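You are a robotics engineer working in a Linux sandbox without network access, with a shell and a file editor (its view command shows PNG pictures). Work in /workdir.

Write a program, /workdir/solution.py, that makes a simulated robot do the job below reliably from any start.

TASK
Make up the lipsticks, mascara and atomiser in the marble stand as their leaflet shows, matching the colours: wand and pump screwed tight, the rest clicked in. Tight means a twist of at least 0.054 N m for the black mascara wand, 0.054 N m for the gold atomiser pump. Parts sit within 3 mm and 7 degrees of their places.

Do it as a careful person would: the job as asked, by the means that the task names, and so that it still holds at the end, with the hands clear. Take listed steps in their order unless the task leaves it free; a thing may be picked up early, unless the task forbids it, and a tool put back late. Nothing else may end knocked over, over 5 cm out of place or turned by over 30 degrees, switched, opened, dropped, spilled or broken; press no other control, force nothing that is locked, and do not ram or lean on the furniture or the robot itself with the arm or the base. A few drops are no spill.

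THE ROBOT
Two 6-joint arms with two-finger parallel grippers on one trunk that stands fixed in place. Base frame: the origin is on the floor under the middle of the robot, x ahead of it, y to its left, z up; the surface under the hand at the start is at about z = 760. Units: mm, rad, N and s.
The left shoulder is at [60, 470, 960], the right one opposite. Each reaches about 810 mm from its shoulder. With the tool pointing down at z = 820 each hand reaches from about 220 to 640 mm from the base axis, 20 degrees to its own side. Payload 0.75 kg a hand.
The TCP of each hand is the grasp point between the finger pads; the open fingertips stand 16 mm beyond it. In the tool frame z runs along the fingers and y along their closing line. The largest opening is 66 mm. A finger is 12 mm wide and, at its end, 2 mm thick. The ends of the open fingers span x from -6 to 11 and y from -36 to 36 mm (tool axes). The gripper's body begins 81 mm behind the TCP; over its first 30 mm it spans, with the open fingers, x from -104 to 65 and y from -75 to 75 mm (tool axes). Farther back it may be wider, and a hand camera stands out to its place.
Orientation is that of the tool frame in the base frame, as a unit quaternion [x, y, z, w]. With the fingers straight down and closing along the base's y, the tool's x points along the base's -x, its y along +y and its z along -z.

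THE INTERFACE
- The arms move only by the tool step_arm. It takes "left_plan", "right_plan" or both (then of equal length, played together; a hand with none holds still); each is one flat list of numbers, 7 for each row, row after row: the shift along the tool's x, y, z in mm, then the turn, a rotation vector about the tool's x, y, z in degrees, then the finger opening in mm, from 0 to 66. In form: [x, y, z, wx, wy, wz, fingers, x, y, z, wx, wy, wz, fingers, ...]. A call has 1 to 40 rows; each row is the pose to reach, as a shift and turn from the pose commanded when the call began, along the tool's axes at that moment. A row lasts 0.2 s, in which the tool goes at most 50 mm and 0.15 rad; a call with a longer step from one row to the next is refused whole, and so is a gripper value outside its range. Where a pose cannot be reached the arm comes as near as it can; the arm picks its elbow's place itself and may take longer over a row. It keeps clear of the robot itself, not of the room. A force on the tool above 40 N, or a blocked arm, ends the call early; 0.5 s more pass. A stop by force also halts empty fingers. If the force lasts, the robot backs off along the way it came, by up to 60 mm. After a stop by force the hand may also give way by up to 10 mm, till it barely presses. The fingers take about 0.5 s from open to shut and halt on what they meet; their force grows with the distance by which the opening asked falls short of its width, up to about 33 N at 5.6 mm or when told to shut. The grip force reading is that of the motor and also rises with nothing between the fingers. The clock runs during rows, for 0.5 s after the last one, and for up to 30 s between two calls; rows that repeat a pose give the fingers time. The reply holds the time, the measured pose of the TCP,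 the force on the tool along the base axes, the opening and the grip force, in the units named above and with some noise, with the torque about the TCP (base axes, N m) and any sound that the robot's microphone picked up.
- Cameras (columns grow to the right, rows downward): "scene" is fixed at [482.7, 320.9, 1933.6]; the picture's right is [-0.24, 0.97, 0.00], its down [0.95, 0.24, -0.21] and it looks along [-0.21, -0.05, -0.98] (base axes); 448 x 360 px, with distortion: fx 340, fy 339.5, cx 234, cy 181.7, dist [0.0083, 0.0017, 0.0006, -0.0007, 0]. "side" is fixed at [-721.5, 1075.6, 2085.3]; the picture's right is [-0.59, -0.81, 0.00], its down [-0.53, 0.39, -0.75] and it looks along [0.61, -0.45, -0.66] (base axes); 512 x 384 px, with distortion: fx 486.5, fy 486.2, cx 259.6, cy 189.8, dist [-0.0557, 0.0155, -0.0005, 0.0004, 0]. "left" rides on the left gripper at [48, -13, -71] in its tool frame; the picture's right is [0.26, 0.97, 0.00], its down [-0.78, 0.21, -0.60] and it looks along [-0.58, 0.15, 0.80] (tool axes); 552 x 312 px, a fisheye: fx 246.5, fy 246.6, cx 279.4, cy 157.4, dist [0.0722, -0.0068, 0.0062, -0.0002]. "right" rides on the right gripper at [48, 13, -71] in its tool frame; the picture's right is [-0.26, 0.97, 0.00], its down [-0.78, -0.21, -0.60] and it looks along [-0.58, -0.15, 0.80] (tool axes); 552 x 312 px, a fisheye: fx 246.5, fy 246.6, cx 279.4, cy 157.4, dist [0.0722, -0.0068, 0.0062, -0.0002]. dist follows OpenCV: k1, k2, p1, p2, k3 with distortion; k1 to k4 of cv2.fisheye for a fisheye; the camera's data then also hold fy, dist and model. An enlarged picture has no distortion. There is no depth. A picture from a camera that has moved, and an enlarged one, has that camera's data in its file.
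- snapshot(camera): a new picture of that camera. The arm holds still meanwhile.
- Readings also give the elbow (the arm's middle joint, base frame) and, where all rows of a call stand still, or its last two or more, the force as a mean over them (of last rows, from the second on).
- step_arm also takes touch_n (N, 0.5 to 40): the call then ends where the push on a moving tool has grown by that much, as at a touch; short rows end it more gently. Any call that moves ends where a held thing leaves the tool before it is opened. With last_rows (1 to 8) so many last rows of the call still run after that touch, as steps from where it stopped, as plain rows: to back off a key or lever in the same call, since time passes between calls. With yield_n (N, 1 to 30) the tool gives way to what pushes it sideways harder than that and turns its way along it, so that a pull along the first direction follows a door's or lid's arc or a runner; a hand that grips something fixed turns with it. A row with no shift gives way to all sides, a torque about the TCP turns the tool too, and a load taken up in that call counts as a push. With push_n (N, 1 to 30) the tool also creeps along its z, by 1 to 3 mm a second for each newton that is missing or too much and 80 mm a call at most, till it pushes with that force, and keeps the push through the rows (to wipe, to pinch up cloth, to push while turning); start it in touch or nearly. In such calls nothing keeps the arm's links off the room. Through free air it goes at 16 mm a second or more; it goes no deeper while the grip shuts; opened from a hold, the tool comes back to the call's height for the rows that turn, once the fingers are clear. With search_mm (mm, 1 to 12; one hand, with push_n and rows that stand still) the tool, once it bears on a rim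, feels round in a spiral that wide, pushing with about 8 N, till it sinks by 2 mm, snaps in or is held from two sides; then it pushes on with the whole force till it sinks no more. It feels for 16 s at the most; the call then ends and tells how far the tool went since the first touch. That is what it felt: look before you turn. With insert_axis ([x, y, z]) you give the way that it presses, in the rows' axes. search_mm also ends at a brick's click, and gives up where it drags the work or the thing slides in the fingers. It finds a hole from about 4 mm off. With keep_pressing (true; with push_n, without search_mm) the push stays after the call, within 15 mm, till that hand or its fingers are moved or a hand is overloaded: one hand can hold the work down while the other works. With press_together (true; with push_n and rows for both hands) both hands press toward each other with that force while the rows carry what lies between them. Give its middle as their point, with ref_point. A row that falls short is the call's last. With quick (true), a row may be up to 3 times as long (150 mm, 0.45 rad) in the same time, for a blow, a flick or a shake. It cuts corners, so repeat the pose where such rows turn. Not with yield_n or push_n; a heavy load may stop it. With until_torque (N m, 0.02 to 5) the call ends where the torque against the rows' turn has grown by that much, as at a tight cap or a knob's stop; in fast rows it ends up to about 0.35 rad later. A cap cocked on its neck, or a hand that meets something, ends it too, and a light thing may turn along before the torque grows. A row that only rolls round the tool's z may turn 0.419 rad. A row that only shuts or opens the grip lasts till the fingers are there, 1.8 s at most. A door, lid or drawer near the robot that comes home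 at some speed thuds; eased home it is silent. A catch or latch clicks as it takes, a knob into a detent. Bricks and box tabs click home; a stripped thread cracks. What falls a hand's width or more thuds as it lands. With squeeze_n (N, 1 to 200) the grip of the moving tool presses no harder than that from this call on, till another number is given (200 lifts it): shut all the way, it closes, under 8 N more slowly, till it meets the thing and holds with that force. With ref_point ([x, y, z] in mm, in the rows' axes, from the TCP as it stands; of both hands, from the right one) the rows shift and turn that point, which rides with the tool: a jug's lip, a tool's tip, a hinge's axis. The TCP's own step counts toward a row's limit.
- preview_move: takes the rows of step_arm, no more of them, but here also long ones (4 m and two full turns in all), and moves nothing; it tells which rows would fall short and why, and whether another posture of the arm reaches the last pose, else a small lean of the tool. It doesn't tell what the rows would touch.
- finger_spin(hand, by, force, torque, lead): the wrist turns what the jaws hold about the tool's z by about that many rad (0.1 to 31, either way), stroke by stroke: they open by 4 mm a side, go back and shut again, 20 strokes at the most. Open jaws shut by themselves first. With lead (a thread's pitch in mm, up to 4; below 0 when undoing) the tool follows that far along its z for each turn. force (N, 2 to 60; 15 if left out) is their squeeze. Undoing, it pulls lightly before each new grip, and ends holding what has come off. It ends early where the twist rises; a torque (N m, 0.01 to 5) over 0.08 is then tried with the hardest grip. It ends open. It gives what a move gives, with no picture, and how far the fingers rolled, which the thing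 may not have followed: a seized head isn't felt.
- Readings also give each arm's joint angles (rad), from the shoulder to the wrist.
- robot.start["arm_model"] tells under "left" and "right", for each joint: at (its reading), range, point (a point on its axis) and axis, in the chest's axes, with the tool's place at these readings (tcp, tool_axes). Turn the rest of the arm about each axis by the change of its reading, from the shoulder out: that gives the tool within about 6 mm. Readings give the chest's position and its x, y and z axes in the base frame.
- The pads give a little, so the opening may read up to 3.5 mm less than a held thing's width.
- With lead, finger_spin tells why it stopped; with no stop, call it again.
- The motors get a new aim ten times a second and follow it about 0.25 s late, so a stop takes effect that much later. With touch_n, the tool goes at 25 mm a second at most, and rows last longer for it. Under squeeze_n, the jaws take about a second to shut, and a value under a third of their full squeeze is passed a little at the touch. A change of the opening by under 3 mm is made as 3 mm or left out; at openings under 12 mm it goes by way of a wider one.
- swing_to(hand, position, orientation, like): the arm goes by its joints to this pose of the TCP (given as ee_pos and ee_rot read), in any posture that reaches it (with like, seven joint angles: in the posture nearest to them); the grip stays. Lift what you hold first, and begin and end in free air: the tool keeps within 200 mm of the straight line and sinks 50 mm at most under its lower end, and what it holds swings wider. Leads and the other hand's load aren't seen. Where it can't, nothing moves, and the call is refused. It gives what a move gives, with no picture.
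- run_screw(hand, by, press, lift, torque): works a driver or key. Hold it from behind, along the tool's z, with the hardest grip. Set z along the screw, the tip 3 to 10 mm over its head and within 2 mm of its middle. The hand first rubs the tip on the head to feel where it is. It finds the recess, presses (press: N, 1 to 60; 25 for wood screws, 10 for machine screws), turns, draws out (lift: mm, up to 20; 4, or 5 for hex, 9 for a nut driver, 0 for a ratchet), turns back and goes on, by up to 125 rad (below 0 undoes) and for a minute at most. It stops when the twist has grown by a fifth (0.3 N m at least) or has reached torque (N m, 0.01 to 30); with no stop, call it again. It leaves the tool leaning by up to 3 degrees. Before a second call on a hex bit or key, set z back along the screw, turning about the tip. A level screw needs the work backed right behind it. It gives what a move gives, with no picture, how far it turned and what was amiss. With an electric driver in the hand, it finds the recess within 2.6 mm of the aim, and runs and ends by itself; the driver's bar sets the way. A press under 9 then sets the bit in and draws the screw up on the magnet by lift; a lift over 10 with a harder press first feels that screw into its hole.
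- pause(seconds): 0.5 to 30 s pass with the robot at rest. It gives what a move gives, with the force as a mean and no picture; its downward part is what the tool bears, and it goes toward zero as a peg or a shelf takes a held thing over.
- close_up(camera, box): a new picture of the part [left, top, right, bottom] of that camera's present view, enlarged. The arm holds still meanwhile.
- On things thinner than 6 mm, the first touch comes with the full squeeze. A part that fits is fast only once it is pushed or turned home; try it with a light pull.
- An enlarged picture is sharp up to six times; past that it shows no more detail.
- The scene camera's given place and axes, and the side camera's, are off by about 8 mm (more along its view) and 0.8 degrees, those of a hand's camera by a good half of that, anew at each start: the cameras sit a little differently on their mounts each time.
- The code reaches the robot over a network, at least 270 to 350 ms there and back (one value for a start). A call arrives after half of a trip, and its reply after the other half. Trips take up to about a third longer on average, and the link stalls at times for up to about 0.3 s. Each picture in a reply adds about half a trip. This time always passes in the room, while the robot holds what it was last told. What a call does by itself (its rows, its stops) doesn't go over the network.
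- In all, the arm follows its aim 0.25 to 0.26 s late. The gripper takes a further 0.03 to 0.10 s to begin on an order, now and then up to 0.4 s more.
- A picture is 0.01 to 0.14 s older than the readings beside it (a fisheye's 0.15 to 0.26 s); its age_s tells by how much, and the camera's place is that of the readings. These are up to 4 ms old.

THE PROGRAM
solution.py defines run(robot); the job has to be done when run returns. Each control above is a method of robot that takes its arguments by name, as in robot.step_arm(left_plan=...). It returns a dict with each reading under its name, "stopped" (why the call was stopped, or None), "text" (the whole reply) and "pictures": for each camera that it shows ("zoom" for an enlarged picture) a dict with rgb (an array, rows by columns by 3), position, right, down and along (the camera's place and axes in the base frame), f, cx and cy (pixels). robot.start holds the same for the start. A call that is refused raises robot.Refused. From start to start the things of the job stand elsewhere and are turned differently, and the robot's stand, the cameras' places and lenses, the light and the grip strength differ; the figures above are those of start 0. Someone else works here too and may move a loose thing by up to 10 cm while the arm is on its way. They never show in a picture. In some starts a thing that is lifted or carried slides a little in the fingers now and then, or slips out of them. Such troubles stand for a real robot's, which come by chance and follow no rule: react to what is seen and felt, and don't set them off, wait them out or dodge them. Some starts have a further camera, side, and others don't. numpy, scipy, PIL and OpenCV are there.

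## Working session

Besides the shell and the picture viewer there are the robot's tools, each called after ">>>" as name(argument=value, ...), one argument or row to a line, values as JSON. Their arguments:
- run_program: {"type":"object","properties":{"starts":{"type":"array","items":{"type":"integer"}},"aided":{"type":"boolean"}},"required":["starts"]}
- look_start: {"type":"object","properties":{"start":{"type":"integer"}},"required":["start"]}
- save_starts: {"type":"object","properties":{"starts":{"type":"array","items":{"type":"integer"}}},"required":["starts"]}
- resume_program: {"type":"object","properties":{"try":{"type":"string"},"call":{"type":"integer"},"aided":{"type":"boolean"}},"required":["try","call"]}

Start 0 reads:
clock: 0.0
left_ee_pos: [317.9, 155.9, 1037.3]
left_ee_rot: [0.002, 1.0, 0.009, -0.007]
left_ft_force: [-0.4, -0.3, -0.2]
left_ft_torque: [-0.02, 0.02, -0.02]
left_finger_gap: 66.0
left_gripper_force: 0.2
left_joint angles: [0.883, 0.175, 0.0, 1.422, 0.0, 1.567, 0.88]
left_elbow: [129.9, 384.0, 1245.1]
right_ee_pos: [330.3, -122.2, 979.0]
right_ee_rot: [-0.002, 1.0, -0.009, -0.007]
right_ft_force: [-0.4, 0.1, 0.2]
right_ft_torque: [0.01, -0.02, 0.01]
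right_finger_gap: 66.0
right_gripper_force: 0.0
right_joint angles: [0.909, 0.314, 0.0, 1.419, 0.002, 1.433, 0.906]
right_elbow: [152.0, -351.7, 1226.9]
chest position: [0.1, 0.0, 960.2]
chest axes: [[1.0, -0.0002, 0.0], [0.0002, 1.0, 0.0], [0.0, 0.0, 1.0]]
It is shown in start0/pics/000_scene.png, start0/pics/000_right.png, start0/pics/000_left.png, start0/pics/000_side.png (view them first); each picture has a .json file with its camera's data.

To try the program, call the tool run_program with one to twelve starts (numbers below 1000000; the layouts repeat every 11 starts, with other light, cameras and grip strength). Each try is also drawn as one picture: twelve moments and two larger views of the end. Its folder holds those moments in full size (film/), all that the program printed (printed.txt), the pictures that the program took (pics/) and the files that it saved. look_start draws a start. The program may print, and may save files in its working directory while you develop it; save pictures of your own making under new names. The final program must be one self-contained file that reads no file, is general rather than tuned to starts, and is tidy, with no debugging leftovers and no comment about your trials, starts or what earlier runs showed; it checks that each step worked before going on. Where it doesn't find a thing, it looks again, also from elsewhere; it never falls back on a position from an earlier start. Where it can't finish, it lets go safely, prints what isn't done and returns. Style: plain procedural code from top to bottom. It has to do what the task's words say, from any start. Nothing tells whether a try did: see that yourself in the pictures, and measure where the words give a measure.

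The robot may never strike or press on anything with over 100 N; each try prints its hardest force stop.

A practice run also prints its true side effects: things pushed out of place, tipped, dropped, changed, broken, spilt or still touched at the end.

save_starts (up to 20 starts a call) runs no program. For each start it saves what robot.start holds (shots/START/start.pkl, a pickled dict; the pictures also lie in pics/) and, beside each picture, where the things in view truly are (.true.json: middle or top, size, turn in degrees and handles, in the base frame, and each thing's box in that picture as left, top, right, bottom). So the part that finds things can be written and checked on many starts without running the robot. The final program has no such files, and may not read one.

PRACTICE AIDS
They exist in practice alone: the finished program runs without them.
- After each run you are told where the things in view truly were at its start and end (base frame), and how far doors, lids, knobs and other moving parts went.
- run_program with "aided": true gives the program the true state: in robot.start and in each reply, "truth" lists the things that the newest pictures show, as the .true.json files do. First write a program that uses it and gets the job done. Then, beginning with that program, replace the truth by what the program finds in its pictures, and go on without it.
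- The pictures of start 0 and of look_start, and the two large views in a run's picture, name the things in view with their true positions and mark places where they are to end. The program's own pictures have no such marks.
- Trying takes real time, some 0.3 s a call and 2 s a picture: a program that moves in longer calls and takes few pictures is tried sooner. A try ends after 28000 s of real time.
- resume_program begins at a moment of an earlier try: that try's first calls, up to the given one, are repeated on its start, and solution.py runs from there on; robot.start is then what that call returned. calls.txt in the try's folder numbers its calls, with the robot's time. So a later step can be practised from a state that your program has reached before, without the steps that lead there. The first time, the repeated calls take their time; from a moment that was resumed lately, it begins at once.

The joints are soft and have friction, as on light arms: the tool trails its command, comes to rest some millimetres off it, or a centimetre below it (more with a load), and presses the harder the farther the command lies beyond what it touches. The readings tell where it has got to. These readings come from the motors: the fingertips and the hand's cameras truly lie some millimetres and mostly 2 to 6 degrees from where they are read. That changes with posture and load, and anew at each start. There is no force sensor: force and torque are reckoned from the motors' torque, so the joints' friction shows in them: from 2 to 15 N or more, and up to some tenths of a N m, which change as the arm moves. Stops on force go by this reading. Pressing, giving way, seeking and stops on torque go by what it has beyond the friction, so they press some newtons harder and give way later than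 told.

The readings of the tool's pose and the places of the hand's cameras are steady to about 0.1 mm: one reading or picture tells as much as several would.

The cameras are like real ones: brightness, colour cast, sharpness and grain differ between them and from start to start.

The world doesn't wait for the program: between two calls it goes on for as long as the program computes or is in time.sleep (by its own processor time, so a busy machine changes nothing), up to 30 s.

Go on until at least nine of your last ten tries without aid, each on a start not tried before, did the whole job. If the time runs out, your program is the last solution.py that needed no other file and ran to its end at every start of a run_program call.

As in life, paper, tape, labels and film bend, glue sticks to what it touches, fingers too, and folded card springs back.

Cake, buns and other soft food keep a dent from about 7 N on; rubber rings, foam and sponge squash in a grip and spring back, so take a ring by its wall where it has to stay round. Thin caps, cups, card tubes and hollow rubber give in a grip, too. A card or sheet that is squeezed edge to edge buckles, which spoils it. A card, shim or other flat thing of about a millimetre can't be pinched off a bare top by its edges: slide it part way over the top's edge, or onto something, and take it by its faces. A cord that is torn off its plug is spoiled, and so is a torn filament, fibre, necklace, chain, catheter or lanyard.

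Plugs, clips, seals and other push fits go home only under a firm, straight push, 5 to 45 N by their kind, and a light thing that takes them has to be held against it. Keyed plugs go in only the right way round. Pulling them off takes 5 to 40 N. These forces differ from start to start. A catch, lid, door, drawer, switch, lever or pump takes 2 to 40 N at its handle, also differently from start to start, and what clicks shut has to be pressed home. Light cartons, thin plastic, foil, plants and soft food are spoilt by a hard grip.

```bash
cd /workdir; ls -laR . | head -60; for f in start0/pics/*.json; do echo $f; cat $f; echo; done; nproc; free -g; python3 -c "import cv2, numpy, scipy, sys; print(cv2.__version__, numpy.__version__, scipy.__version__, sys.version)"
```

```text
.:
total 16
drwxr-xr-x  4 agent agent 4096 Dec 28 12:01 .
drwxr-xr-x 22 root  root  4096 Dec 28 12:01 ..
drwxr-xr-x  2 agent agent 4096 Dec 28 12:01 pics
drwxr-xr-x  3 agent agent 4096 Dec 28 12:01 start0

./pics:
total 8
drwxr-xr-x 2 agent agent 4096 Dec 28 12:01 .
drwxr-xr-x 4 agent agent 4096 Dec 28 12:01 ..

./start0:
total 12
drwxr-xr-x 3 agent agent 4096 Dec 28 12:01 .
drwxr-xr-x 4 agent agent 4096 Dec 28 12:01 ..
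drwxr-xr-x 2 agent agent 4096 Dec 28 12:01 pics

./start0/pics:
total 1028
drwxr-xr-x 2 agent agent   4096 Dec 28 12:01 .
drwxr-xr-x 3 agent agent   4096 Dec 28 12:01 ..
-rw-r--r-- 1 agent agent    273 Jan  1  1970 000_left.json
-rw-r--r-- 1 agent agent 253347 Jan  1  1970 000_left.png
-rw-r--r-- 1 agent agent    276 Jan  1  1970 000_right.json
-rw-r--r-- 1 agent agent 229948 Jan  1  1970 000_right.png
-rw-r--r-- 1 agent agent    273 Jan  1  1970 000_scene.json
-rw-r--r-- 1 agent agent 253473 Jan  1  1970 000_scene.png
-rw-r--r-- 1 agent agent    276 Jan  1  1970 000_side.json
-rw-r--r-- 1 agent agent 283465 Jan  1  1970 000_side.png
start0/pics/000_left.json
{"position": [271.9, 143.4, 1109.5], "right": [-0.2517, 0.9676, 0.0198], "down": [0.7837, 0.1917, 0.5908], "along": [0.5678, 0.1642, -0.8066], "f": 246.5, "cx": 279.4, "cy": 157.4, "fy": 246.6, "dist": [0.0722, -0.0068, 0.0062, -0.0002], "model": "fisheye", "age_s": 0.221}
start0/pics/000_right.json
{"position": [284.0, -107.3, 1051.1], "right": [0.2532, 0.9672, -0.0203], "down": [0.7842, -0.1929, 0.5898], "along": [0.5665, -0.1653, -0.8073], "f": 246.5, "cx": 279.4, "cy": 157.4, "fy": 246.6, "dist": [0.0722, -0.0068, 0.0062, -0.0002], "model": "fisheye", "age_s": 0.222}
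start0/pics/000_scene.json
{"position": [482.7, 320.9, 1933.6], "right": [-0.2423, 0.9702, 0.0], "down": [0.9475, 0.2366, -0.215], "along": [-0.2086, -0.0521, -0.9766], "f": 340.0, "cx": 234.0, "cy": 181.7, "fy": 339.5, "dist": [0.0083, 0.0017, 0.0006, -0.0007, 0], "model": "radial", "age_s": 0.064}
start0/pics/000_side.json
{"position": [-721.5, 1075.6, 2085.3], "right": [-0.5929, -0.8053, 0.0], "down": [-0.5299, 0.3901, -0.753], "along": [0.6064, -0.4464, -0.658], "f": 486.5, "cx": 259.6, "cy": 189.8, "fy": 486.2, "dist": [-0.0557, 0.0155, -0.0005, 0.0004, 0], "model": "radial", "age_s": 0.069}
2
               total        used        free      shared  buff/cache   available
Mem:               3           0           3           0           0           3
Swap:              0           0           0
4.12.0 2.3.5 1.16.1 3.13.15 (main, Aug  5 2026, 12:25:43) [GCC 15.3.0]
```

View /workdir/start0/pics/000_scene.png

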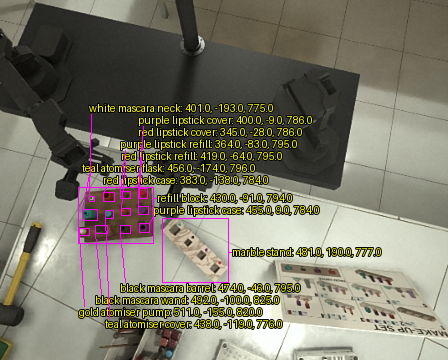

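View /workdir/start0/pics/000_right.png

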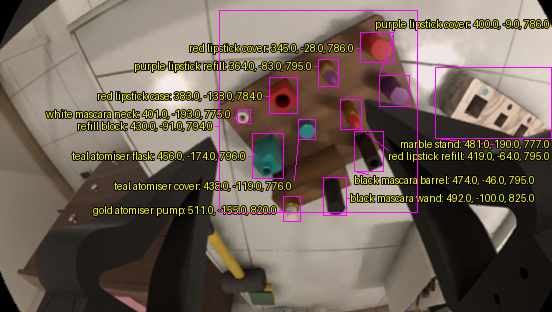

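View /workdir/start0/pics/000_left.png

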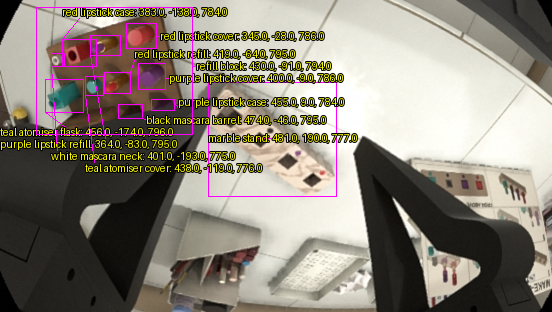

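View /workdir/start0/pics/000_side.png

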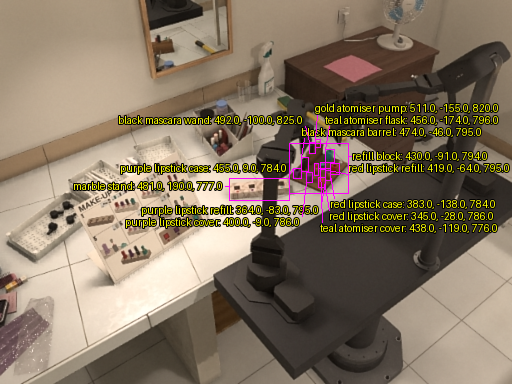

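>>> save_starts(
  starts=[0,1,2,3,4,5,6,7,8,9,10,11,12,13,14,15,16,17,18,19],
)

```text
shots/0: start.pkl, pics/000_scene.true.json, pics/000_right.true.json, pics/000_left.true.json, pics/000_side.true.json
shots/1: start.pkl, pics/000_scene.true.json, pics/000_right.true.json, pics/000_left.true.json, pics/000_side.true.json
shots/2: start.pkl, pics/000_scene.true.json, pics/000_right.true.json, pics/000_left.true.json, pics/000_side.true.json
shots/3: start.pkl, pics/000_scene.true.json, pics/000_right.true.json, pics/000_left.true.json, pics/000_side.true.json
shots/4: start.pkl, pics/000_scene.true.json, pics/000_right.true.json, pics/000_left.true.json, pics/000_side.true.json
shots/5: start.pkl, pics/000_scene.true.json, pics/000_right.true.json, pics/000_left.true.json, pics/000_side.true.json
shots/6: start.pkl, pics/000_scene.true.json, pics/000_right.true.json, pics/000_left.true.json, pics/000_side.true.json
shots/7: start.pkl, pics/000_scene.true.json, pics/000_right.true.json, pics/000_left.true.json, pics/000_side.true.json
shots/8: start.pkl, pics/000_scene.true.json, pics/000_right.true.json, pics/000_left.true.json, pics/000_side.true.json
shots/9: start.pkl, pics/000_scene.true.json, pics/000_right.true.json, pics/000_left.true.json, pics/000_side.true.json
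shots/10: start.pkl, pics/000_scene.true.json, pics/000_right.true.json, pics/000_left.true.json, pics/000_side.true.json
shots/11: start.pkl, pics/000_scene.true.json, pics/000_right.true.json, pics/000_left.true.json, pics/000_side.true.json
shots/12: start.pkl, pics/000_scene.true.json, pics/000_right.true.json, pics/000_left.true.json, pics/000_side.true.json
shots/13: start.pkl, pics/000_scene.true.json, pics/000_right.true.json, pics/000_left.true.json, pics/000_side.true.json
shots/14: start.pkl, pics/000_scene.true.json, pics/000_right.true.json, pics/000_left.true.json, pics/000_side.true.json
shots/15: start.pkl, pics/000_scene.true.json, pics/000_right.true.json, pics/000_left.true.json, pics/000_side.true.json
shots/16: start.pkl, pics/000_scene.true.json, pics/000_right.true.json, pics/000_left.true.json, pics/000_side.true.json
shots/17: start.pkl, pics/000_scene.true.json, pics/000_right.true.json, pics/000_left.true.json, pics/000_side.true.json
shots/18: start.pkl, pics/000_scene.true.json, pics/000_right.true.json, pics/000_left.true.json, pics/000_side.true.json
shots/19: start.pkl, pics/000_scene.true.json, pics/000_right.true.json, pics/000_left.true.json, pics/000_side.true.json
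```

```bash
cd /workdir; ls -la shots/0 shots/0/pics; cat shots/0/pics/000_scene.true.json; echo; python3 -c "
import pickle
s=pickle.load(open('shots/0/start.pkl','rb'))
for k,v in s.items():
    if k=='pictures':
        for c,p in v.items(): print(c,{a:(b if a!='rgb' else b.shape) for a,b in p.items()})
    else: print(k,v)
"
```

```text
shots/0:
total 2076
drwxr-xr-x  3 agent agent    4096 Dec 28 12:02 .
drwxr-xr-x 22 agent agent    4096 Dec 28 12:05 ..
drwxr-xr-x  2 agent agent    4096 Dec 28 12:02 pics
-rw-r--r--  1 agent agent 2112488 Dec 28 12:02 start.pkl

shots/0/pics:
total 976
drwxr-xr-x 2 agent agent   4096 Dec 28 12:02 .
drwxr-xr-x 3 agent agent   4096 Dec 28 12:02 ..
-rw-r--r-- 1 agent agent    273 Jan  1  1970 000_left.json
-rw-r--r-- 1 agent agent 236871 Jan  1  1970 000_left.png
-rw-r--r-- 1 agent agent   2427 Jan  1  1970 000_left.true.json
-rw-r--r-- 1 agent agent    276 Jan  1  1970 000_right.json
-rw-r--r-- 1 agent agent 212080 Jan  1  1970 000_right.png
-rw-r--r-- 1 agent agent   2475 Jan  1  1970 000_right.true.json
-rw-r--r-- 1 agent agent    273 Jan  1  1970 000_scene.json
-rw-r--r-- 1 agent agent 236206 Jan  1  1970 000_scene.png
-rw-r--r-- 1 agent agent   2505 Jan  1  1970 000_scene.true.json
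-rw-r--r-- 1 agent agent    276 Jan  1  1970 000_side.json
-rw-r--r-- 1 agent agent 269689 Jan  1  1970 000_side.png
-rw-r--r-- 1 agent agent   2484 Jan  1  1970 000_side.true.json
{"time_s": 0.0, "things": [{"name": "marble stand", "centre": [481.0, 190.0, 777.0], "size": [240.0, 64.0, 34.0], "yaw": -119.0, "tilt": 0, "foot_top_z": [760.0, 794.0], "box": [162, 218, 228, 282]}, {"name": "red lipstick case", "centre": [383.0, -138.0, 784.0], "size": [24.0, 24.0, 38.0], "yaw": -71.0, "tilt": 0, "foot_top_z": [765.0, 803.0], "box": [103, 192, 114, 201]}, {"name": "purple lipstick case", "centre": [455.0, 9.0, 784.0], "size": [24.0, 24.0, 38.0], "yaw": -71.0, "tilt": 0, "foot_top_z": [765.0, 803.0], "box": [139, 223, 149, 232]}, {"name": "black mascara barrel", "centre": [474.0, -46.0, 795.0], "size": [20.0, 20.0, 60.0], "yaw": -71.0, "tilt": 0, "foot_top_z": [765.0, 825.0], "box": [120, 225, 130, 233]}, {"name": "teal atomiser flask", "centre": [456.0, -174.0, 796.0], "size": [28.0, 28.0, 62.0], "yaw": -71.0, "tilt": 0, "foot_top_z": [765.0, 827.0], "box": [82, 209, 97, 220]}, {"name": "red lipstick refill", "centre": [419.0, -64.0, 795.0], "size": [16.0, 16.0, 60.0], "yaw": -71.0, "tilt": 0, "foot_top_z": [765.0, 825.0], "box": [121, 208, 130, 215]}, {"name": "purple lipstick refill", "centre": [364.0, -83.0, 795.0], "size": [16.0, 16.0, 60.0], "yaw": -71.0, "tilt": 0, "foot_top_z": [765.0, 825.0], "box": [120, 191, 130, 198]}, {"name": "red lipstick cover", "centre": [345.0, -28.0, 786.0], "size": [23.0, 23.0, 43.0], "yaw": -71.0, "tilt": 0, "foot_top_z": [765.0, 808.0], "box": [138, 188, 147, 198]}, {"name": "purple lipstick cover", "centre": [400.0, -9.0, 786.0], "size": [23.0, 23.0, 43.0], "yaw": -71.0, "tilt": 0, "foot_top_z": [765.0, 808.0], "box": [138, 206, 148, 214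]}, {"name": "white mascara neck", "centre": [401.0, -193.0, 775.0], "size": [15.0, 15.0, 20.0], "yaw": -71.0, "tilt": 0, "foot_top_z": [765.0, 785.0], "box": [89, 196, 94, 201]}, {"name": "black mascara wand", "centre": [492.0, -100.0, 825.0], "size": [21.0, 21.0, 90.0], "yaw": -71.0, "tilt": 0, "foot_top_z": [780.0, 870.0], "box": [95, 225, 107, 233]}, {"name": "gold atomiser pump", "centre": [511.0, -155.0, 820.0], "size": [21.0, 21.0, 73.0], "yaw": -71.0, "tilt": 0, "foot_top_z": [784.0, 857.0], "box": [79, 228, 89, 235]}, {"name": "teal atomiser cover", "centre": [438.0, -119.0, 776.0], "size": [21.0, 21.0, 22.0], "yaw": -71.0, "tilt": 0, "foot_top_z": [765.0, 787.0], "box": [105, 210, 113, 218]}, {"name": "refill block", "centre": [430.0, -91.0, 794.0], "size": [224.0, 170.0, 68.0], "yaw": -71.0, "tilt": 0, "foot_top_z": [760.0, 828.0], "box": [78, 187, 153, 243]}]}
stopped None
text clock: 0.0
left_ee_pos: [317.9, 155.9, 1037.3]
left_ee_rot: [0.002, 1.0, 0.009, -0.007]
left_ft_force: [-0.4, -0.3, -0.2]
left_ft_torque: [-0.02, 0.02, -0.02]
left_finger_gap: 66.0
left_gripper_force: 0.2
left_joint angles: [0.883, 0.175, 0.0, 1.422, 0.0, 1.567, 0.88]
left_elbow: [129.9, 384.0, 1245.1]
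right_ee_pos: [330.3, -122.2, 979.0]
right_ee_rot: [-0.002, 1.0, -0.009, -0.007]
right_ft_force: [-0.4, 0.1, 0.2]
right_ft_torque: [0.01, -0.02, 0.01]
right_finger_gap: 66.0
right_gripper_force: 0.0
right_joint angles: [0.909, 0.314, 0.0, 1.419, 0.002, 1.433, 0.906]
right_elbow: [152.0, -351.7, 1226.9]
chest position: [0.1, 0.0, 960.2]
chest axes: [[1.0, -0.0002, 0.0], [0.0002, 1.0, 0.0], [0.0, 0.0, 1.0]]
clock 0.0
left_ee_pos [317.9, 155.9, 1037.3]
left_ee_rot [0.002, 1.0, 0.009, -0.007]
left_ft_force [-0.4, -0.3, -0.2]
left_ft_torque [-0.02, 0.02, -0.02]
left_finger_gap 66.0
left_gripper_force 0.2
left_joint angles [0.883, 0.175, 0.0, 1.422, 0.0, 1.567, 0.88]
left_elbow [129.9, 384.0, 1245.1]
right_ee_pos [330.3, -122.2, 979.0]
right_ee_rot [-0.002, 1.0, -0.009, -0.007]
right_ft_force [-0.4, 0.1, 0.2]
right_ft_torque [0.01, -0.02, 0.01]
right_finger_gap 66.0
right_gripper_force 0.0
right_joint angles [0.909, 0.314, 0.0, 1.419, 0.002, 1.433, 0.906]
right_elbow [152.0, -351.7, 1226.9]
chest position [0.1, 0.0, 960.2]
chest axes [[1.0, -0.0002, 0.0], [0.0002, 1.0, 0.0], [0.0, 0.0, 1.0]]
scene {'position': array([ 482.7,  320.9, 1933.6]), 'right': array([-0.2423,  0.9702,  0.    ]), 'down': array([ 0.9475,  0.2366, -0.215 ]), 'along': array([-0.2086, -0.0521, -0.9766]), 'f': 340.0, 'cx': 234.0, 'cy': 181.7, 'fy': 339.5, 'dist': array([ 0.0083,  0.0017,  0.0006, -0.0007,  0.    ]), 'model': 'radial', 'age_s': 0.064, 'rgb': (360, 448, 3)}
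right {'position': array([ 284. , -107.3, 1051.1]), 'right': array([ 0.2532,  0.9672, -0.0203]), 'down': array([ 0.7842, -0.1929,  0.5898]), 'along': array([ 0.5665, -0.1653, -0.8073]), 'f': 246.5, 'cx': 279.4, 'cy': 157.4, 'fy': 246.6, 'dist': array([ 0.0722, -0.0068,  0.0062, -0.0002]), 'model': 'fisheye', 'age_s': 0.222, 'rgb': (312, 552, 3)}
left {'position': array([ 271.9,  143.4, 1109.5]), 'right': array([-0.2517,  0.9676,  0.0198]), 'down': array([0.7837, 0.1917, 0.5908]), 'along': array([ 0.5678,  0.1642, -0.8066]), 'f': 246.5, 'cx': 279.4, 'cy': 157.4, 'fy': 246.6, 'dist': array([ 0.0722, -0.0068,  0.0062, -0.0002]), 'model': 'fisheye', 'age_s': 0.221, 'rgb': (312, 552, 3)}
side {'position': array([-721.5, 1075.6, 2085.3]), 'right': array([-0.5929, -0.8053,  0.    ]), 'down': array([-0.5299,  0.3901, -0.753 ]), 'along': array([ 0.6064, -0.4464, -0.658 ]), 'f': 486.5, 'cx': 259.6, 'cy': 189.8, 'fy': 486.2, 'dist': array([-0.0557,  0.0155, -0.0005,  0.0004,  0.    ]), 'model': 'radial', 'age_s': 0.069, 'rgb': (384, 512, 3)}
arm_model {'left': {'at': [0.88314, 0.17506, 0.0, 1.42209, 0.0, 1.56696, 0.87877], 'range': [[-3.05433, 3.05433], [-1.81514, 1.22173], [0.0, 0.0], [0.03491, 3.10669], [-3.05433, 3.05433], [-1.8326, 2.19911], [-3.05433, 3.05433]], 'point': [[60.0, 470.0, -48.0], [60.0, 470.0, 0.0], [60.0, 470.0, 0.0], [130.4, 384.3, 285.0], [257.3, 229.8, 279.8], [320.7, 152.6, 277.1], [319.2, 154.4, 172.4]], 'axis': [[0.0, 0.0, -1.0], [0.7727, 0.6347, 0.0], [0.0, 0.0, 0.0], [0.7727, 0.6347, 0.0], [-0.6345, 0.7725, 0.0264], [0.7727, 0.6347, 0.0], [0.0143, -0.0173, 0.9997]], 'slides': [False, False, False, False, False, False, False], 'tcp': [317.9, 156.0, 77.4], 'tool_axes': [[-0.9999, 0.0035, 0.0136], [0.0037, 0.9998, 0.0173], [-0.0135, 0.0173, -0.9998]]}, 'right':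 {'at': [0.90967, 0.31346, 0.0, 1.41895, 0.00122, 1.43257, 0.90495], 'range': [[-3.05433, 3.05433], [-1.81514, 1.22173], [0.0, 0.0], [0.03491, 3.10669], [-3.05433, 3.05433], [-1.8326, 2.19911], [-3.05433, 3.05433]], 'point': [[60.0, -470.0, -48.1], [60.0, -470.0, 0.0], [60.0, -470.0, 0.0], [151.6, -352.2, 267.0], [272.8, -196.4, 234.8], [333.4, -118.5, 218.7], [331.8, -120.4, 114.0]], 'axis': [[0.0, 0.0, 1.0], [-0.7893, 0.614, 0.0], [0.0, 0.0, 0.0], [-0.7893, 0.614, 0.0], [0.6059, 0.779, -0.161], [-0.7892, 0.6141, 0.0012], [-0.0153, -0.0177, -0.9997]], 'slides': [False, False, False, False, False, False, False], 'tcp': [330.4, -122.1, 19.0], 'tool_axes': [[-0.9999, -0.0036, 0.0146], [-0.0039, 0.9998, -0.0177], [-0.0145, -0.0177, -0.9997]]}}
```

```bash
cd /workdir; python3 -c "
import json,pickle
for i in range(20):
    s=pickle.load(open(f'shots/{i}/start.pkl','rb'))
    print('---',i, list(s['pictures'].keys()), s['left_ee_pos'], s['right_ee_pos'], s['chest position'], s['scene']['position'], s['scene']['f'])
    t={}
    for c in s['pictures']:
        for x in json.load(open(f'shots/{i}/pics/000_{c}.true.json'))['things']: t[x['name']]=x
    for n,x in t.items():
        if i<11 or n in ('marble stand','refill block'): print('   ',n,x['centre'],x['size'],x['yaw'],x['foot_top_z'])
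"
python3 -c "
import cv2,numpy as np
ims=[cv2.imread(f'/workdir/shots/{i}/pics/000_scene.png') for i in range(12)]
print([im.shape for im in ims])
cv2.imwrite('/tmp/m.png',np.vstack([np.hstack(ims[r*4:r*4+4]) for r in range(3)]))
"
```

```text
[(360, 448, 3), (360, 448, 3), (360, 448, 3), (360, 448, 3), (360, 448, 3), (360, 448, 3), (360, 448, 3), (360, 448, 3), (360, 448, 3), (360, 448, 3), (360, 448, 3), (360, 448, 3)]Traceback (most recent call last):
  File "<string>", line 5, in <module>
    print('---',i, list(s['pictures'].keys()), s['left_ee_pos'], s['right_ee_pos'], s['chest position'], s['scene']['position'], s['scene']['f'])
                                                                                                         ~^^^^^^^^^
KeyError: 'scene'
```

View /tmp/m.png

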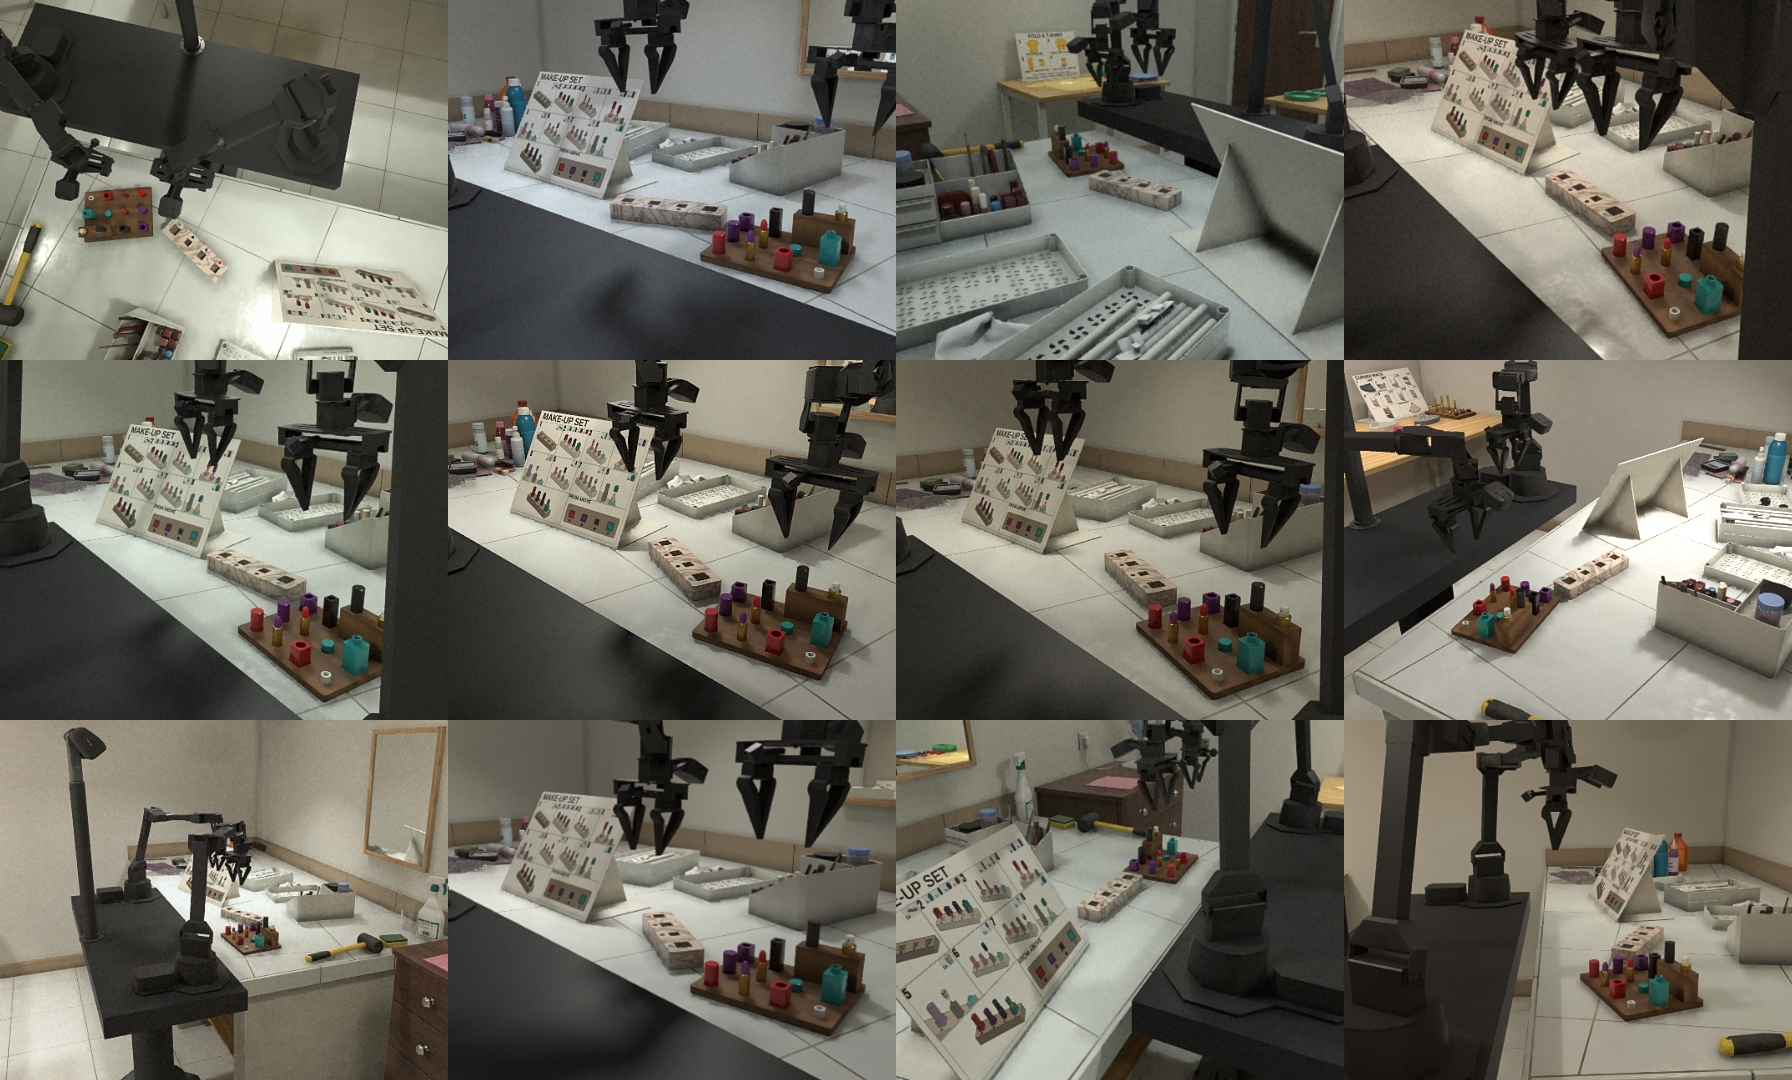

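```bash
cd /workdir; python3 -c "
import json,pickle
import numpy as np
for i in range(20):
    s=pickle.load(open(f'shots/{i}/start.pkl','rb'))
    P=s['pictures']
    print('---',i, list(P.keys()), s['left_ee_pos'], s['right_ee_pos'], s['chest position'], P['scene']['position'], P['scene']['f'])
    t={}
    for c in s['pictures']:
        for x in json.load(open(f'shots/{i}/pics/000_{c}.true.json'))['things']: t[x['name']]=x
    b=t['refill block'];a=np.radians(b['yaw']);R=np.array([[np.cos(a),-np.sin(a)],[np.sin(a),np.cos(a)]])
    for n,x in t.items():
        if n in ('marble stand','refill block'): print('   ',n,x['centre'],x['size'],x['yaw'],x['foot_top_z'])
    if i<11:
        print('      ',[(n.split()[0][0]+n.split()[-1][:4],*np.round(R.T@(np.array(x['centre'][:2])-b['centre'][:2])).astype(int).tolist()) for n,x in t.items() if n not in ('marble stand','refill block')])
"

```

```text
--- 0 ['scene', 'right', 'left', 'side'] [317.9, 155.9, 1037.3] [330.3, -122.2, 979.0] [0.1, 0.0, 960.2] [ 482.7  320.9 1933.6] 340.0
    marble stand [481.0, 190.0, 777.0] [240.0, 64.0, 34.0] -119.0 [760.0, 794.0]
    refill block [430.0, -91.0, 794.0] [224.0, 170.0, 68.0] -71.0 [760.0, 828.0]
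       [('rcase', 29, -60), ('pcase', -86, 56), ('bbarr', -28, 56), ('tflas', 87, -2), ('rrefi', -29, -2), ('prefi', -29, -60), ('rcove', -87, -60), ('pcove', -87, -2), ('wneck', 87, -61), ('bwand', 29, 56), ('gpump', 87, 56), ('tcove', 29, -2)]
--- 1 ['scene', 'right', 'left', 'side'] [272.4, 99.5, 1059.9] [389.6, -214.3, 1016.0] [0.1, -0.1, 960.0] [-300.6 -456.6 1135.3] 493.4
    marble stand [422.0, 166.0, 777.0] [240.0, 64.0, 34.0] -68.0 [760.0, 794.0]
    refill block [409.0, -100.0, 794.0] [224.0, 170.0, 68.0] -82.0 [760.0, 828.0]
       [('rcase', 29, -60), ('pcase', -87, 56), ('bbarr', -30, 56), ('tflas', 87, -2), ('rrefi', -30, -2), ('prefi', -30, -60), ('rcove', -87, -60), ('pcove', -87, -2), ('wneck', 87, -60), ('bwand', 28, 56), ('gpump', 87, 56), ('tcove', 29, -2)]
--- 2 ['scene', 'right', 'left', 'side'] [332.9, 120.7, 1044.6] [335.6, -108.0, 979.0] [0.0, -0.2, 959.9] [1029.5 1076.9 1192.1] 458.4
    marble stand [462.0, 220.0, 777.0] [240.0, 64.0, 34.0] -71.0 [760.0, 794.0]
    refill block [432.0, -81.0, 794.0] [224.0, 170.0, 68.0] -101.0 [760.0, 828.0]
       [('rcase', 29, -60), ('pcase', -86, 57), ('bbarr', -28, 57), ('tflas', 87, -2), ('rrefi', -28, -1), ('prefi', -29, -60), ('rcove', -87, -60), ('pcove', -86, -1), ('wneck', 87, -60), ('bwand', 30, 57), ('gpump', 88, 56), ('tcove', 30, -1), ('epenc', -215, 251)]
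--- 3 ['scene', 'right', 'left', 'side'] [370.0, 193.0, 1019.4] [267.8, -109.4, 1072.0] [0.0, 0.1, 960.0] [-106.1 -517.1 1285. ] 493.4
    marble stand [465.0, 187.0, 777.0] [240.0, 64.0, 34.0] -93.0 [760.0, 794.0]
    refill block [431.0, -91.0, 794.0] [224.0, 170.0, 68.0] -104.0 [760.0, 828.0]
       [('rcase', 28, -60), ('pcase', -87, 57), ('bbarr', -28, 56), ('tflas', 87, -2), ('rrefi', -29, -2), ('prefi', -29, -60), ('rcove', -87, -60), ('pcove', -87, -1), ('wneck', 86, -61), ('bwand', 29, 56), ('gpump', 87, 56), ('tcove', 29, -2), ('epenc', -238, 238), ('scap', -314, 236)]
--- 4 ['scene', 'right', 'left', 'side'] [321.9, 147.1, 1057.3] [322.8, -143.9, 1033.1] [0.0, -0.1, 960.1] [-150.  -573.3 1218.1] 493.4
    marble stand [458.0, 171.0, 777.0] [240.0, 64.0, 34.0] -83.0 [760.0, 794.0]
    refill block [379.0, -93.0, 794.0] [224.0, 170.0, 68.0] -94.0 [760.0, 828.0]
       [('rcase', 29, -60), ('pcase', -87, 56), ('bbarr', -29, 56), ('tflas', 87, -2), ('rrefi', -29, -2), ('prefi', -29, -60), ('rcove', -86, -60), ('pcove', -87, -2), ('wneck', 87, -60), ('bwand', 29, 56), ('gpump', 87, 56), ('tcove', 29, -2)]
--- 5 ['scene', 'right', 'left', 'side'] [333.3, 118.7, 1033.0] [381.6, -167.0, 979.3] [0.1, 0.2, 960.1] [-219.8 -478.3 1247.9] 493.4
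    marble stand [474.0, 163.0, 777.0] [240.0, 64.0, 34.0] -112.0 [760.0, 794.0]
    refill block [414.0, -104.0, 794.0] [224.0, 170.0, 68.0] -78.0 [760.0, 828.0]
       [('rcase', 29, -60), ('pcase', -87, 55), ('bbarr', -30, 56), ('tflas', 86, -2), ('rrefi', -29, -2), ('prefi', -29, -60), ('rcove', -87, -60), ('pcove', -87, -2), ('wneck', 87, -59), ('bwand', 28, 56), ('gpump', 87, 56), ('tcove', 28, -2), ('epenc', -119, 337)]
--- 6 ['scene', 'right', 'left', 'side'] [261.6, 124.6, 1072.2] [385.5, -158.3, 979.1] [-0.2, -0.1, 959.9] [-147.4 -532.1 1179.3] 493.4
    marble stand [485.0, 178.0, 777.0] [240.0, 64.0, 34.0] -108.0 [760.0, 794.0]
    refill block [408.0, -94.0, 794.0] [224.0, 170.0, 68.0] -104.0 [760.0, 828.0]
       [('rcase', 30, -61), ('pcase', -87, 56), ('bbarr', -29, 56), ('tflas', 87, -2), ('rrefi', -29, -2), ('prefi', -28, -61), ('rcove', -87, -61), ('pcove', -87, -3), ('wneck', 87, -60), ('bwand', 29, 56), ('gpump', 87, 56), ('tcove', 29, -2), ('epenc', -246, 259)]
--- 7 ['scene', 'right', 'left', 'side'] [265.1, 116.8, 1071.2] [372.5, -187.5, 1014.6] [0.1, -0.0, 960.0] [1012.2 -845.6 1466.3] 493.4
    marble stand [475.0, 176.0, 777.0] [240.0, 64.0, 34.0] -105.0 [760.0, 794.0]
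    refill block [383.0, -83.0, 794.0] [224.0, 170.0, 68.0] -85.0 [760.0, 828.0]
       [('rcase', 30, -60), ('pcase', -88, 55), ('bbarr', -29, 56), ('tflas', 87, -2), ('rrefi', -29, -2), ('prefi', -28, -61), ('rcove', -87, -61), ('pcove', -87, -3), ('wneck', 87, -60), ('bwand', 29, 56), ('gpump', 86, 57), ('tcove', 29, -3)]
--- 8 ['scene', 'right', 'left', 'side'] [334.8, 115.1, 1045.0] [320.7, -148.9, 1051.4] [-0.0, 0.0, 960.1] [ -335.5 -1803.5  1523.6] 493.4
    marble stand [482.0, 173.0, 777.0] [240.0, 64.0, 34.0] -66.0 [760.0, 794.0]
    refill block [405.0, -85.0, 794.0] [224.0, 170.0, 68.0] -87.0 [760.0, 828.0]
       [('rcase', 29, -60), ('pcase', -87, 56), ('bbarr', -30, 57), ('tflas', 87, -2), ('rrefi', -29, -1), ('prefi', -29, -60), ('rcove', -87, -61), ('pcove', -87, -2), ('wneck', 87, -60), ('bwand', 28, 57), ('gpump', 86, 57), ('tcove', 29, -2), ('epenc', -150, 322)]
--- 9 ['scene', 'right', 'left', 'side'] [332.2, 119.9, 979.1] [314.4, -162.6, 1031.7] [0.0, -0.1, 959.9] [-185.  -510.8 1109.6] 493.4
    marble stand [437.0, 180.0, 777.0] [240.0, 64.0, 34.0] -117.0 [760.0, 794.0]
    refill block [425.0, -88.0, 794.0] [224.0, 170.0, 68.0] -78.0 [760.0, 828.0]
       [('rcase', 29, -60), ('pcase', -86, 55), ('bbarr', -29, 55), ('tflas', 87, -2), ('rrefi', -28, -2), ('prefi', -28, -60), ('rcove', -86, -60), ('pcove', -86, -2), ('wneck', 87, -60), ('bwand', 29, 55), ('gpump', 88, 56), ('tcove', 29, -2), ('epenc', -105, 323), ('scap', -175, 355)]
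--- 10 ['scene', 'right', 'left', 'side'] [323.8, 142.8, 1030.5] [327.1, -133.0, 1026.7] [0.1, -0.0, 960.0] [ -60.6 1090.8 1282. ] 439.4
    marble stand [437.0, 180.0, 777.0] [240.0, 64.0, 34.0] -92.0 [760.0, 794.0]
    refill block [409.0, -98.0, 794.0] [224.0, 170.0, 68.0] -88.0 [760.0, 828.0]
       [('rcase', 28, -60), ('pcase', -87, 57), ('bbarr', -29, 57), ('tflas', 87, -2), ('rrefi', -29, -1), ('prefi', -29, -59), ('rcove', -87, -59), ('pcove', -87, -1), ('wneck', 86, -60), ('bwand', 29, 56), ('gpump', 87, 56), ('tcove', 29, -2), ('epenc', -169, 316)]
--- 11 ['scene', 'right', 'left', 'side'] [266.9, 113.9, 1078.2] [268.6, -106.5, 1078.9] [-0.1, 0.0, 959.9] [  270.7 -1034.7  1172.7] 493.4
    marble stand [481.0, 190.0, 777.0] [240.0, 64.0, 34.0] -119.0 [760.0, 794.0]
    refill block [430.0, -91.0, 794.0] [224.0, 170.0, 68.0] -71.0 [760.0, 828.0]
--- 12 ['scene', 'right', 'left', 'side'] [279.2, 77.7, 1068.1] [372.3, -188.8, 1002.5] [0.0, -0.2, 960.0] [-239.6 -496.  1116.6] 493.4
    marble stand [422.0, 166.0, 777.0] [240.0, 64.0, 34.0] -68.0 [760.0, 794.0]
    refill block [409.0, -100.0, 794.0] [224.0, 170.0, 68.0] -82.0 [760.0, 828.0]
--- 13 ['scene', 'right', 'left', 'side'] [369.4, 195.8, 1006.3] [262.9, -121.1, 1068.5] [0.0, -0.1, 959.9] [ 507.9 -626.4 1235.4] 414.6
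    marble stand [462.0, 220.0, 777.0] [240.0, 64.0, 34.0] -71.0 [760.0, 794.0]
    refill block [432.0, -81.0, 794.0] [224.0, 170.0, 68.0] -101.0 [760.0, 828.0]
--- 14 ['scene', 'right', 'left', 'side'] [263.2, 120.9, 1082.7] [372.6, -188.0, 1022.0] [-0.1, 0.1, 960.0] [-169.7 -475.8 1294.1] 493.4
    marble stand [465.0, 187.0, 777.0] [240.0, 64.0, 34.0] -93.0 [760.0, 794.0]
    refill block [431.0, -91.0, 794.0] [224.0, 170.0, 68.0] -104.0 [760.0, 828.0]
--- 15 ['scene', 'right', 'left', 'side'] [325.7, 138.8, 1056.1] [316.1, -158.4, 1042.5] [-0.0, -0.0, 960.1] [  86.2 -666.6 1204.3] 493.4
    marble stand [458.0, 171.0, 777.0] [240.0, 64.0, 34.0] -83.0 [760.0, 794.0]
    refill block [379.0, -93.0, 794.0] [224.0, 170.0, 68.0] -94.0 [760.0, 828.0]
--- 16 ['scene', 'right', 'left', 'side'] [327.6, 134.3, 1038.4] [308.6, -172.8, 1086.1] [-0.0, -0.0, 959.9] [-249.6 -411.5 1333.8] 493.4
    marble stand [474.0, 163.0, 777.0] [240.0, 64.0, 34.0] -112.0 [760.0, 794.0]
    refill block [414.0, -104.0, 794.0] [224.0, 170.0, 68.0] -78.0 [760.0, 828.0]
--- 17 ['scene', 'right', 'left', 'side'] [266.8, 113.0, 1085.6] [322.5, -143.7, 1035.7] [0.1, -0.1, 959.9] [-213.1 -510.2 1103.2] 493.4
    marble stand [485.0, 178.0, 777.0] [240.0, 64.0, 34.0] -108.0 [760.0, 794.0]
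    refill block [408.0, -94.0, 794.0] [224.0, 170.0, 68.0] -104.0 [760.0, 828.0]
--- 18 ['scene', 'right', 'left', 'side'] [321.2, 148.2, 1064.1] [408.5, -224.7, 1003.1] [0.1, 0.0, 960.0] [1030.   969.5 1233.9] 444.3
    marble stand [475.0, 176.0, 777.0] [240.0, 64.0, 34.0] -105.0 [760.0, 794.0]
    refill block [383.0, -83.0, 794.0] [224.0, 170.0, 68.0] -85.0 [760.0, 828.0]
--- 19 ['scene', 'right', 'left', 'side'] [334.0, 116.2, 1008.2] [330.3, -125.5, 1035.8] [0.1, -0.2, 960.0] [ 168.  -667.3 1267.3] 493.4
    marble stand [482.0, 173.0, 777.0] [240.0, 64.0, 34.0] -66.0 [760.0, 794.0]
    refill block [405.0, -85.0, 794.0] [224.0, 170.0, 68.0] -87.0 [760.0, 828.0]
```

```bash
cd /workdir; cat > solution.py <<'EOF'
import numpy as np, cv2
def run(robot):
    def sv(n, r):
        for k,p in r['pictures'].items():
            cv2.imwrite(f'{n}_{k}.png', p['rgb'][:,:,::-1]); print(n,k,{a:b for a,b in p.items() if a!='rgb'}, p['rgb'].shape)
    print([a for a in dir(robot) if not a.startswith('_')])
    r=robot.close_up(camera='scene', box=[50,60,200,210]); sv('leaf',r); print(r['text'])
    r=robot.close_up(camera='scene', box=[70,60,140,130]); sv('leaf1',r)
    r=robot.close_up(camera='scene', box=[120,70,200,140]); sv('leaf2',r)
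    r=robot.close_up(camera='scene', box=[55,110,130,190]); sv('leaf3',r)
    r=robot.close_up(camera='scene', box=[105,120,190,200]); sv('leaf4',r)
    r=robot.close_up(camera='scene', box=[245,180,415,300]); sv('blk',r)
    r=robot.close_up(camera='scene', box=[155,170,285,250]); sv('stand',r)
    r=robot.snapshot(camera='right'); sv('r',r); print(r['text'])
EOF
```

```text
(no output)
```

>>> run_program(
  starts=[1],
)

```text
start 1: the program ran to its end; ended at 5 s after 8 calls; force stops 0; side effects: none; picture: runs/002_start1/film.png
truly, at the start (base frame, mm): marble stand middle [422.0, 166.0, 777.0], turned -68.0 degrees; red lipstick case middle [354.0, -137.0, 784.0], turned -82.0 degrees; purple lipstick case middle [452.0, -6.0, 784.0], turned -82.0 degrees; black mascara barrel middle [460.0, -63.0, 795.0], turned -82.0 degrees; teal atomiser flask middle [419.0, -186.0, 796.0], turned -82.0 degrees; red lipstick refill middle [403.0, -71.0, 795.0], turned -82.0 degrees; purple lipstick refill middle [345.0, -79.0, 795.0], turned -82.0 degrees; red lipstick cover middle [337.0, -22.0, 786.0], turned -82.0 degrees; purple lipstick cover middle [395.0, -14.0, 786.0], turned -82.0 degrees; white mascara neck middle [362.0, -194.0, 775.0], turned -82.0 degrees; black mascara wand middle [468.0, -120.0, 825.0], turned -82.0 degrees; gold atomiser pump middle [477.0, -178.0, 820.0], turned -82.0 degrees; teal atomiser cover middle [411.0, -129.0, 776.0], turned -82.0 degrees; refill block middle [409.0, -100.0, 794.0], turned -82.0 degrees
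truly, at the end (base frame, mm): marble stand middle [422.0, 166.0, 777.0], turned -68.0 degrees; red lipstick case middle [354.0, -137.0, 784.0], turned -82.0 degrees; purple lipstick case middle [452.0, -6.0, 784.0], turned -82.0 degrees; black mascara barrel middle [460.0, -63.0, 795.0], turned -82.0 degrees; teal atomiser flask middle [419.0, -186.0, 796.0], turned -82.0 degrees; red lipstick refill middle [403.0, -71.0, 795.0], turned -82.0 degrees; purple lipstick refill middle [345.0, -79.0, 795.0], turned -82.0 degrees; red lipstick cover middle [337.0, -22.0, 786.0], turned -82.0 degrees; purple lipstick cover middle [395.0, -14.0, 786.0], turned -82.0 degrees; white mascara neck middle [362.0, -194.0, 775.0], turned -82.0 degrees; black mascara wand middle [468.0, -120.0, 825.0], turned -82.0 degrees; gold atomiser pump middle [477.0, -178.0, 820.0], turned -82.0 degrees; teal atomiser cover middle [411.0, -129.0, 776.0], turned -82.0 degrees; refill block middle [409.0, -100.0, 794.0], turned -82.0 degrees
['Refused', 'start']
leaf zoom {'position': array([-300.6, -456.6, 1135.3]), 'right': array([ 0.6325, -0.7746,  0.    ]), 'down': array([-0.2167, -0.1769, -0.9601]), 'along': array([ 0.7437,  0.6072, -0.2797]), 'f': 1177.6, 'cx': 483.6, 'cy': 290.6, 'age_s': 0.052} (358, 448, 3)
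2.39 times; it has an f, cx and cy of its own
leaf1 zoom {'position': array([-300.6, -456.6, 1135.3]), 'right': array([ 0.6325, -0.7746,  0.    ]), 'down': array([-0.2167, -0.1769, -0.9601]), 'along': array([ 0.7437,  0.6072, -0.2797]), 'f': 2521.8, 'cx': 882.3, 'cy': 622.5, 'age_s': 0.043} (358, 448, 3)
leaf2 zoom {'position': array([-300.6, -456.6, 1135.3]), 'right': array([ 0.6325, -0.7746,  0.    ]), 'down': array([-0.2167, -0.1769, -0.9601]), 'along': array([ 0.7437,  0.6072, -0.2797]), 'f': 2524.9, 'cx': 602.1, 'cy': 572.1, 'age_s': 0.036} (358, 448, 3)
leaf3 zoom {'position': array([-300.6, -456.6, 1135.3]), 'right': array([ 0.6325, -0.7746,  0.    ]), 'down': array([-0.2167, -0.1769, -0.9601]), 'along': array([ 0.7437,  0.6072, -0.2797]), 'f': 2209.3, 'cx': 856.5, 'cy': 321.3, 'age_s': 0.03} (358, 448, 3)
leaf4 zoom {'position': array([-300.6, -456.6, 1135.3]), 'right': array([ 0.6325, -0.7746,  0.    ]), 'down': array([-0.2167, -0.1769, -0.9601]), 'along': array([ 0.7437,  0.6072, -0.2797]), 'f': 2207.0, 'cx': 610.6, 'cy': 276.2, 'age_s': 0.025} (358, 448, 3)
blk zoom {'position': array([-300.6, -456.6, 1135.3]), 'right': array([ 0.6325, -0.7746,  0.    ]), 'down': array([-0.2167, -0.1769, -0.9601]), 'along': array([ 0.7437,  0.6072, -0.2797]), 'f': 1300.8, 'cx': -29.1, 'cy': 25.4, 'age_s': 0.042} (358, 448, 3)
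stand zoom {'position': array([-300.6, -456.6, 1135.3]), 'right': array([ 0.6325, -0.7746,  0.    ]), 'down': array([-0.2167, -0.1769, -0.9601]), 'along': array([ 0.7437,  0.6072, -0.2797]), 'f': 1700.5, 'cx': 272.1, 'cy': 81.6, 'age_s': 0.022} (358, 448, 3)
r right {'position': array([ 343.3, -199.2, 1087.7]), 'right': array([ 0.2524,  0.9675, -0.0134]), 'down': array([ 0.7837, -0.1964,  0.5893]), 'along': array([ 0.5675, -0.1592, -0.8078]), 'f': 246.5, 'cx': 279.4, 'cy': 157.4, 'fy': 246.6, 'dist': array([ 0.0722, -0.0068,  0.0062, -0.0002]), 'model': 'fisheye', 'age_s': 0.187} (312, 552, 3)
taken
```

```bash
cd /workdir; ls -R runs/002_start1 | head -60; cat runs/002_start1/calls.txt; cd runs/002_start1; python3 -c "
import cv2,numpy as np,glob
f=lambda n: cv2.resize(cv2.imread(glob.glob('**/'+n+'_zoom.png',recursive=True)[0]),None,fx=2,fy=2,interpolation=cv2.INTER_CUBIC)
cv2.imwrite('/tmp/m.png',np.vstack([np.hstack([f('leaf1'),f('leaf2')]),np.hstack([f('leaf3'),f('leaf4')])]))
cv2.imwrite('/tmp/m2.png',np.hstack([f('blk'),f('stand')]))
cv2.imwrite('/tmp/m3.png',f('leaf'))
"
```

```text
runs/002_start1:
blk_zoom.png
calls.txt
film
film.png
leaf1_zoom.png
leaf2_zoom.png
leaf3_zoom.png
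leaf4_zoom.png
leaf_zoom.png
pics
printed.txt
r_right.png
solution.py
stand_zoom.png

runs/002_start1/film:
00_0s.png
01_0s.png
02_0s.png
03_0s.png
04_0s.png
05_0s.png
06_5s.png
07_5s.png
08_5s.png
09_5s.png
10_5s.png
11_5s.png

runs/002_start1/pics:
000_left.json
000_left.png
000_right.json
000_right.png
000_scene.json
000_scene.png
000_side.json
000_side.png
001_zoom.json
001_zoom.png
002_zoom.json
002_zoom.png
003_zoom.json
003_zoom.png
004_zoom.json
004_zoom.png
005_zoom.json
005_zoom.png
006_zoom.json
006_zoom.png
007_zoom.json
007_zoom.png
008_right.json
008_right.png
1 0.2 s close_up
2 0.8 s close_up
3 1.4 s close_up
4 1.9 s close_up
5 2.5 s close_up
6 3.1 s close_up
7 3.6 s close_up
8 4.2 s snapshot
```

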